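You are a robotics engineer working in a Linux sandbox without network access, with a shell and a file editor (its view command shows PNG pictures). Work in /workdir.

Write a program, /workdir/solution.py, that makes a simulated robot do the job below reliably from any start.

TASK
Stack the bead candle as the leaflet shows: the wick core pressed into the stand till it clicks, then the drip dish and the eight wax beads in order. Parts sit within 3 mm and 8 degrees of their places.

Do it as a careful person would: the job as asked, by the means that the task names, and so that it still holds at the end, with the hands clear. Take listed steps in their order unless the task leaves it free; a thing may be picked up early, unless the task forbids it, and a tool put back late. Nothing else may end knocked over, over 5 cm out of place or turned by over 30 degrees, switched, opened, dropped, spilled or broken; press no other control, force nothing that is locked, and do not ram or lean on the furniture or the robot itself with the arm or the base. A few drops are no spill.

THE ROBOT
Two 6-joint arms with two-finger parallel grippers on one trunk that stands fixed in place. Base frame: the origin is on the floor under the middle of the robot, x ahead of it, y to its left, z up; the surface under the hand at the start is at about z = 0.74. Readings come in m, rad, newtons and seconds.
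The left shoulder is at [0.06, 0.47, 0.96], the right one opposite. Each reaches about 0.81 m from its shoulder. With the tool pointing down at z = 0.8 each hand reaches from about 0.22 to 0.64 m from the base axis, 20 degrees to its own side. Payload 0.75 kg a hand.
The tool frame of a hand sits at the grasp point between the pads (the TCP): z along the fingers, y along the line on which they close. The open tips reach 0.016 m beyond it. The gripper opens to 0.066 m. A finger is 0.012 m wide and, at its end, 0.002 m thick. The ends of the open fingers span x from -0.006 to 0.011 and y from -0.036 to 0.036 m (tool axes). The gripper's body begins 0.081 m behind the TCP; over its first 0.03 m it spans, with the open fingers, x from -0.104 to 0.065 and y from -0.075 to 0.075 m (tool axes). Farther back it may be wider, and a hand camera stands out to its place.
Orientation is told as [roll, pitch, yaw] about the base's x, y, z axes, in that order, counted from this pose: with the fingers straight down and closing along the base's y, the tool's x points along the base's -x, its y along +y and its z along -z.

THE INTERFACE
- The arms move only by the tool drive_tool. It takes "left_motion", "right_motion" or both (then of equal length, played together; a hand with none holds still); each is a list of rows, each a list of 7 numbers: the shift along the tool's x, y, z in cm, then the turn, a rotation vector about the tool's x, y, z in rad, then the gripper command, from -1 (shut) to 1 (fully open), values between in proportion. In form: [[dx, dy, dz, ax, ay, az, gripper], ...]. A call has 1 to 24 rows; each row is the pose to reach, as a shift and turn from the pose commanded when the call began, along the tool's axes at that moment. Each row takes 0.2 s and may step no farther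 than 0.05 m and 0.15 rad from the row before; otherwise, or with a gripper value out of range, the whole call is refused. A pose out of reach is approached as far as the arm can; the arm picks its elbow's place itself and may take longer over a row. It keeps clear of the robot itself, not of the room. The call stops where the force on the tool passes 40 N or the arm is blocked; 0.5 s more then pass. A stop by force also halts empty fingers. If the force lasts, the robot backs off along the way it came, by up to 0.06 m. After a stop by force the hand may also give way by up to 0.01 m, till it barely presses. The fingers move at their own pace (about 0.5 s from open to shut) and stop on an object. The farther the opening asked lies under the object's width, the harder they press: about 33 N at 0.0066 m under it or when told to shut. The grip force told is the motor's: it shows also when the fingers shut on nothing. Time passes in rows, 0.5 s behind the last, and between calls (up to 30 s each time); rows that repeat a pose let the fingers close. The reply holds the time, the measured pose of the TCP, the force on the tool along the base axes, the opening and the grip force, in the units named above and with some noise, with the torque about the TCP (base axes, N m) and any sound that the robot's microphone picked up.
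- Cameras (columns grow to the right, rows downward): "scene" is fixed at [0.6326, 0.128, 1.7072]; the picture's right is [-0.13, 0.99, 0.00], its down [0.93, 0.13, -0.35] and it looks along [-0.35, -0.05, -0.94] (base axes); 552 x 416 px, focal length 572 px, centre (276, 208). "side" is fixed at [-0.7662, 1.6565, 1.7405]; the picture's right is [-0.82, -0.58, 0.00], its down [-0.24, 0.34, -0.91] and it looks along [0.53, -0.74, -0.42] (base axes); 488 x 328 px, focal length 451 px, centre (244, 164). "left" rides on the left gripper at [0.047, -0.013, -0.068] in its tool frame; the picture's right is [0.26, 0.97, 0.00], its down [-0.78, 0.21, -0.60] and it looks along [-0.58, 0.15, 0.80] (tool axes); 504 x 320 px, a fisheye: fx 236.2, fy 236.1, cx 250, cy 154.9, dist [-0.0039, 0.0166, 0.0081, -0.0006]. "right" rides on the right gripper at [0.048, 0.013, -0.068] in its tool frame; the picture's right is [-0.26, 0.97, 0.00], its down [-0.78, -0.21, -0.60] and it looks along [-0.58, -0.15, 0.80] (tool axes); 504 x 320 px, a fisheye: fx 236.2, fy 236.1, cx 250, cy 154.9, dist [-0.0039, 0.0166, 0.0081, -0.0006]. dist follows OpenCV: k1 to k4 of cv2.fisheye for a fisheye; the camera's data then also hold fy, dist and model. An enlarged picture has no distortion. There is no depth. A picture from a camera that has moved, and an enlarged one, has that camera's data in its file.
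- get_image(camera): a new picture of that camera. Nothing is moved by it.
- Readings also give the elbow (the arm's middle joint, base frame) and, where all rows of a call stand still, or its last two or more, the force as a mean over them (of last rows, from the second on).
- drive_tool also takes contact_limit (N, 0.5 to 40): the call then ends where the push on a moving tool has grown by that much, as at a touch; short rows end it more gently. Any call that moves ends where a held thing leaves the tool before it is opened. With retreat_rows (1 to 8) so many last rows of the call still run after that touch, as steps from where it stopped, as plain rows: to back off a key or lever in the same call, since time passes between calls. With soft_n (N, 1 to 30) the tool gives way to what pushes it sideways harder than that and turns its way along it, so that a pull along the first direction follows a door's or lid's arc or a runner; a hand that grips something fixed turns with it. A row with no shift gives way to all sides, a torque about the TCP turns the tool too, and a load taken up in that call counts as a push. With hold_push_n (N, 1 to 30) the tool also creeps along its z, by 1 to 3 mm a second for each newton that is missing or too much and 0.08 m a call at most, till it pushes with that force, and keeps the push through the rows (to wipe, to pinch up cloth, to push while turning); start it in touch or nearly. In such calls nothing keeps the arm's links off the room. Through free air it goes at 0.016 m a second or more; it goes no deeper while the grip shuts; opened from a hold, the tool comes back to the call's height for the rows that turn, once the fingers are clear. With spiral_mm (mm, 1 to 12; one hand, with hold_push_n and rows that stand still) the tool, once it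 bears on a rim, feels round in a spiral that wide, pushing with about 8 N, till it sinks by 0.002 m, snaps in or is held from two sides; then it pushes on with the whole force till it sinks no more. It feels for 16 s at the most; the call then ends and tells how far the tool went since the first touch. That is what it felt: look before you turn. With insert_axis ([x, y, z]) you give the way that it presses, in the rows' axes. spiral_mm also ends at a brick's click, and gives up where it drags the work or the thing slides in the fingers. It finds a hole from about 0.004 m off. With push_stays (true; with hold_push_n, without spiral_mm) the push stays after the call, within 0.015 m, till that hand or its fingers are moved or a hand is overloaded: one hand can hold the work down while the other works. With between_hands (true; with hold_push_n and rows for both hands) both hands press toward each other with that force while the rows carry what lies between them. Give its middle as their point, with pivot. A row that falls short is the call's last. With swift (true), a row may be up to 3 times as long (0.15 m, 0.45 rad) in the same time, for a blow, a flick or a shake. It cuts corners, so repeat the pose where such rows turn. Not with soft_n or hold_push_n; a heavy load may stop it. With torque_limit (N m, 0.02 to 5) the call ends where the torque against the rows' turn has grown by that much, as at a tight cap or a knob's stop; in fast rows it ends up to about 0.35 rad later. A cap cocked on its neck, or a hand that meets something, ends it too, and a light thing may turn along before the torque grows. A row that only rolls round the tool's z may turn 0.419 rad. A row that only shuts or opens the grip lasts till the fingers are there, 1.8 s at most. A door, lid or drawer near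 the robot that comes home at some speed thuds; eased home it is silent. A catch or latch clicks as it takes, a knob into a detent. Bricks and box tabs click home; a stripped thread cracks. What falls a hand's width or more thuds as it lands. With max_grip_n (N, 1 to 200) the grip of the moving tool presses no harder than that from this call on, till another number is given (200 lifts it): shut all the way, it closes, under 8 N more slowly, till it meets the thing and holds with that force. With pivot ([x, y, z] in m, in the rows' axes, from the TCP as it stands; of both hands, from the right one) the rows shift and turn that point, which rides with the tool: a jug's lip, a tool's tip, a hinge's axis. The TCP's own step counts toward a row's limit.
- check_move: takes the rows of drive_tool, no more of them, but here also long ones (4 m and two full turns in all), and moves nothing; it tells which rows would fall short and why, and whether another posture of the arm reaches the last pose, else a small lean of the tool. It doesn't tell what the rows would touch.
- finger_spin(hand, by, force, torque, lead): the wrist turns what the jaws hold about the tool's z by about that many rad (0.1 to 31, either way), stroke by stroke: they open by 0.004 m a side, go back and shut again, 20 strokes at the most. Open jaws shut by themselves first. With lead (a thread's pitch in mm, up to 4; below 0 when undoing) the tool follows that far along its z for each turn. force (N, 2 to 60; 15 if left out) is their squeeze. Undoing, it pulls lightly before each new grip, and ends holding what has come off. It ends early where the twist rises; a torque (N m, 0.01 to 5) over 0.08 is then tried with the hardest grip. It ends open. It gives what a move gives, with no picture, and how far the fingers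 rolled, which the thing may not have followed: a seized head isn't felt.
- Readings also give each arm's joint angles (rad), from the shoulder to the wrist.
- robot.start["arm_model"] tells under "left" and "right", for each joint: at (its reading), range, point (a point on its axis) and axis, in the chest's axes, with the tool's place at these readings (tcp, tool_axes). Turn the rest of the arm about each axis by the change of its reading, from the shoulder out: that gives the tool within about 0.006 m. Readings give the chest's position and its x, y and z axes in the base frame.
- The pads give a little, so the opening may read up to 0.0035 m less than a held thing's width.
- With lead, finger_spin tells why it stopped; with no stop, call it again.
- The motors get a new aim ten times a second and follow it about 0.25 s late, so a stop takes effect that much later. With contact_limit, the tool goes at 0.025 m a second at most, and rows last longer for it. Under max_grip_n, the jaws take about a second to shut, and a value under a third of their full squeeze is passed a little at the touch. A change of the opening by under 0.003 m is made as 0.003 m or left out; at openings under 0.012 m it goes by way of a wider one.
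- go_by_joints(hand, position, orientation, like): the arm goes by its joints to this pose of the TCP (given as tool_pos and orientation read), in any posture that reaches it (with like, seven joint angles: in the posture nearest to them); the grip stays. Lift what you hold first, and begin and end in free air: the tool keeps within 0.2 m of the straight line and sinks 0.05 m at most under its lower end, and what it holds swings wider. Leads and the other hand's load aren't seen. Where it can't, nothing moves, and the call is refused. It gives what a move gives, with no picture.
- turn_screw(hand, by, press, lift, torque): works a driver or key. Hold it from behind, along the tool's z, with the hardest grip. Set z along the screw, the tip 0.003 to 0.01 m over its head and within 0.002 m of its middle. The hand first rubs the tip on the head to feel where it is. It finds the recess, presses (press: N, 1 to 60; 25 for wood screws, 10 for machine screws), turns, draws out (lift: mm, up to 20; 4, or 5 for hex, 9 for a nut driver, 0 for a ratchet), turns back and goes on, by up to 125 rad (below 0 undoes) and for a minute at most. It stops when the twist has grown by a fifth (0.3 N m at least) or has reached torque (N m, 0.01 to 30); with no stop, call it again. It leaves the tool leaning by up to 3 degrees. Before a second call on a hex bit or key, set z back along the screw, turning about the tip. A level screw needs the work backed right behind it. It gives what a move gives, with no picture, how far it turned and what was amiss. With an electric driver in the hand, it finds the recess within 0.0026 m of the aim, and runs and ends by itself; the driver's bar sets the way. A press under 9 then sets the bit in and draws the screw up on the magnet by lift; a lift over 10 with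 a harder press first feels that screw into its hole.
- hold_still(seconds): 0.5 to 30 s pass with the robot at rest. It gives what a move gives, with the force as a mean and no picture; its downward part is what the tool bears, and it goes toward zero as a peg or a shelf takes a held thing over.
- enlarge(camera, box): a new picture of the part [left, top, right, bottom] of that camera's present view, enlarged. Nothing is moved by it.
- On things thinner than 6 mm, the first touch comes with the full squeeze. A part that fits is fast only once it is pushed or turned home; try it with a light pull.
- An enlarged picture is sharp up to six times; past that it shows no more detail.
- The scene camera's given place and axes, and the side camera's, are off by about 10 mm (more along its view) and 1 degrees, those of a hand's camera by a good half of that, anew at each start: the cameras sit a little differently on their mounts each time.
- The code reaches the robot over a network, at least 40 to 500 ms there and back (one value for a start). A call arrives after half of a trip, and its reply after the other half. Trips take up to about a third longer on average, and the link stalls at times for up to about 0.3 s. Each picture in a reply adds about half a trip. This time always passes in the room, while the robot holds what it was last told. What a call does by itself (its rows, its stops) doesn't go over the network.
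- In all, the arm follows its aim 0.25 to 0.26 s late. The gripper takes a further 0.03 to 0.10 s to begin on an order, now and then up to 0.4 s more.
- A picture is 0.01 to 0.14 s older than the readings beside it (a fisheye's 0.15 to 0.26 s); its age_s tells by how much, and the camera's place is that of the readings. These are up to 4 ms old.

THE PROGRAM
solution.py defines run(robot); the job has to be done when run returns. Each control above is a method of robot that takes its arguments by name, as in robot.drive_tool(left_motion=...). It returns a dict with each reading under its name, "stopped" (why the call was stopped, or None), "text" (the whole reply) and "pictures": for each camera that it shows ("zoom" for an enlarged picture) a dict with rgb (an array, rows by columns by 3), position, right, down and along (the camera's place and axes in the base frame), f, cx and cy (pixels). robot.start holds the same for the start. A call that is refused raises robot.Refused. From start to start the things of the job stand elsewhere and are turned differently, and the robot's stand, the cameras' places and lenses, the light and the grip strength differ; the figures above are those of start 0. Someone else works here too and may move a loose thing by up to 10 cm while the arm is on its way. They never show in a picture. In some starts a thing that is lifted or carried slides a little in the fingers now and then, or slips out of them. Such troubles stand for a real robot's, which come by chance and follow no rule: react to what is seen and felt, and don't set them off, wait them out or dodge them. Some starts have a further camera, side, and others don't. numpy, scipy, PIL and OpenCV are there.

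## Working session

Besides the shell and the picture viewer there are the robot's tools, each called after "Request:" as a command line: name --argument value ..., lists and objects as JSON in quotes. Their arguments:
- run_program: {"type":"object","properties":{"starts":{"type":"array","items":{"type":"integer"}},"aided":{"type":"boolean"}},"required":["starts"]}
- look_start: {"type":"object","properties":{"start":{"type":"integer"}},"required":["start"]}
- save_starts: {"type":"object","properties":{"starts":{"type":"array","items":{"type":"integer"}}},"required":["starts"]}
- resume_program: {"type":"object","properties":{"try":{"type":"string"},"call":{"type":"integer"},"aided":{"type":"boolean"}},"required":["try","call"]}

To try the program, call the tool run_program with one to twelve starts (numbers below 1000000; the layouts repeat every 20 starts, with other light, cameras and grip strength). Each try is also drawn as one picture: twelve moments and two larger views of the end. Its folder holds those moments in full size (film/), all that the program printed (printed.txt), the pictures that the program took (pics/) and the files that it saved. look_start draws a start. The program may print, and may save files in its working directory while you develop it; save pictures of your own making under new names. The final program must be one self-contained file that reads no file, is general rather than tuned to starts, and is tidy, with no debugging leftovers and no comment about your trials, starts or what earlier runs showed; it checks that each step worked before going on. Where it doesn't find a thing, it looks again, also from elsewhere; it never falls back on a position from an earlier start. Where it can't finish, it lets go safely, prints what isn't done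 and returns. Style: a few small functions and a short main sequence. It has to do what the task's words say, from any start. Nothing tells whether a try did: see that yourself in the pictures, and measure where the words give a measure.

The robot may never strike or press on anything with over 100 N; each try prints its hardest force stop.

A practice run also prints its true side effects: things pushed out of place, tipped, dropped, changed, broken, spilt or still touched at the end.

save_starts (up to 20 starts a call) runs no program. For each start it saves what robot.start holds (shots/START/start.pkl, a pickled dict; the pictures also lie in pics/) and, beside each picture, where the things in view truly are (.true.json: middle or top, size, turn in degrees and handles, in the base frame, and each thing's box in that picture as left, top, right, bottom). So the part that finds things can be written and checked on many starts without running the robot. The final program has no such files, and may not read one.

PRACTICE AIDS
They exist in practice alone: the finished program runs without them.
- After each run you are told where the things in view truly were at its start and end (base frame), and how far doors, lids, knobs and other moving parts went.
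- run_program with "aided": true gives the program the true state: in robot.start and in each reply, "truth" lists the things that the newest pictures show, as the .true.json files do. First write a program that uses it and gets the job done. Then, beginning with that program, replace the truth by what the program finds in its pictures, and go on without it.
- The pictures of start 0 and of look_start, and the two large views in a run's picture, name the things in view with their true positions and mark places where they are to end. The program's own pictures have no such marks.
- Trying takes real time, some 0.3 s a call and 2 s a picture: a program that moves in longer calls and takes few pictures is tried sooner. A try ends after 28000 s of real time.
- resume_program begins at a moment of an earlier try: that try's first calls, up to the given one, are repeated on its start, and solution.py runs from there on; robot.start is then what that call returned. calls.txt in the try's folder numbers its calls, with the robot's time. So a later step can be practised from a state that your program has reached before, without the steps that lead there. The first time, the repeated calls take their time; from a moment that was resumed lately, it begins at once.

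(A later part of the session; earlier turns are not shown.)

View /tmp/leaflet_view.png

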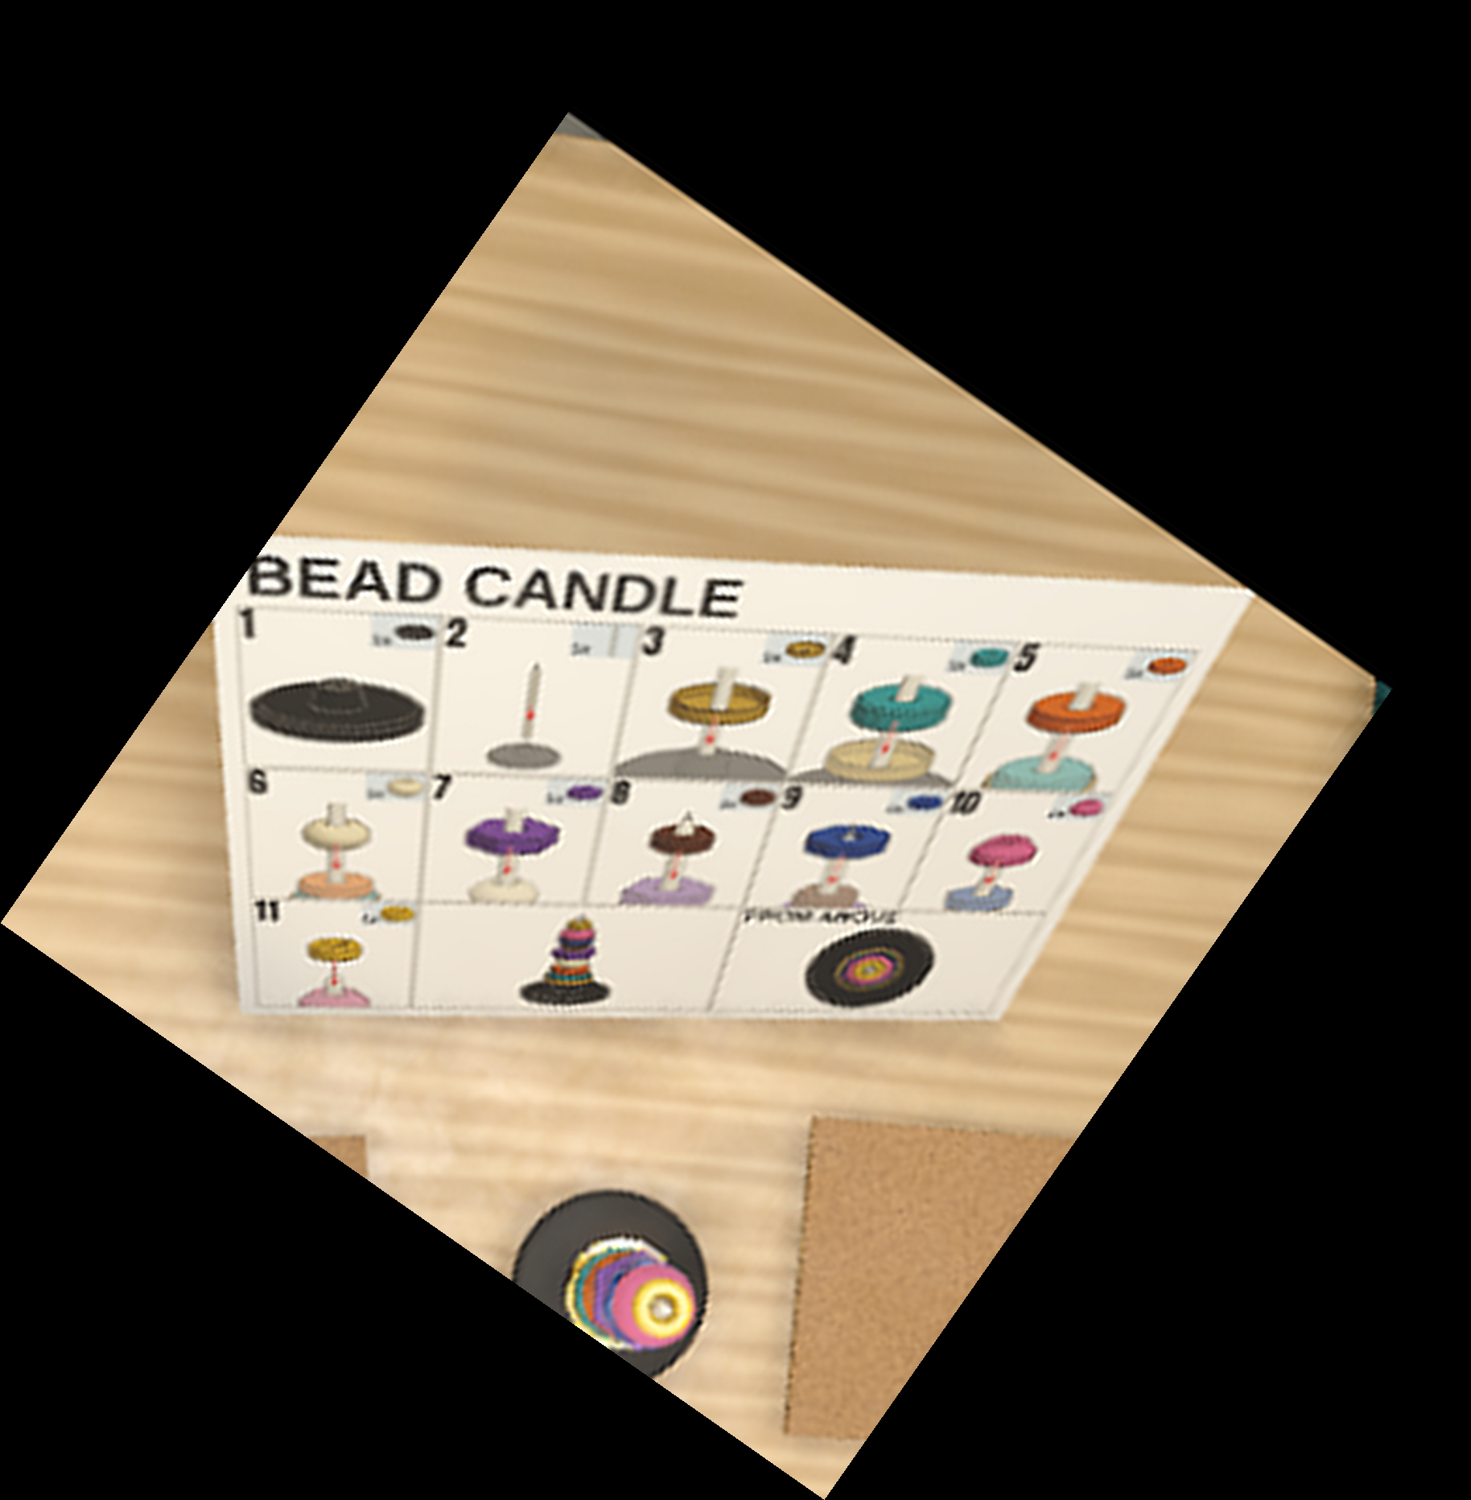

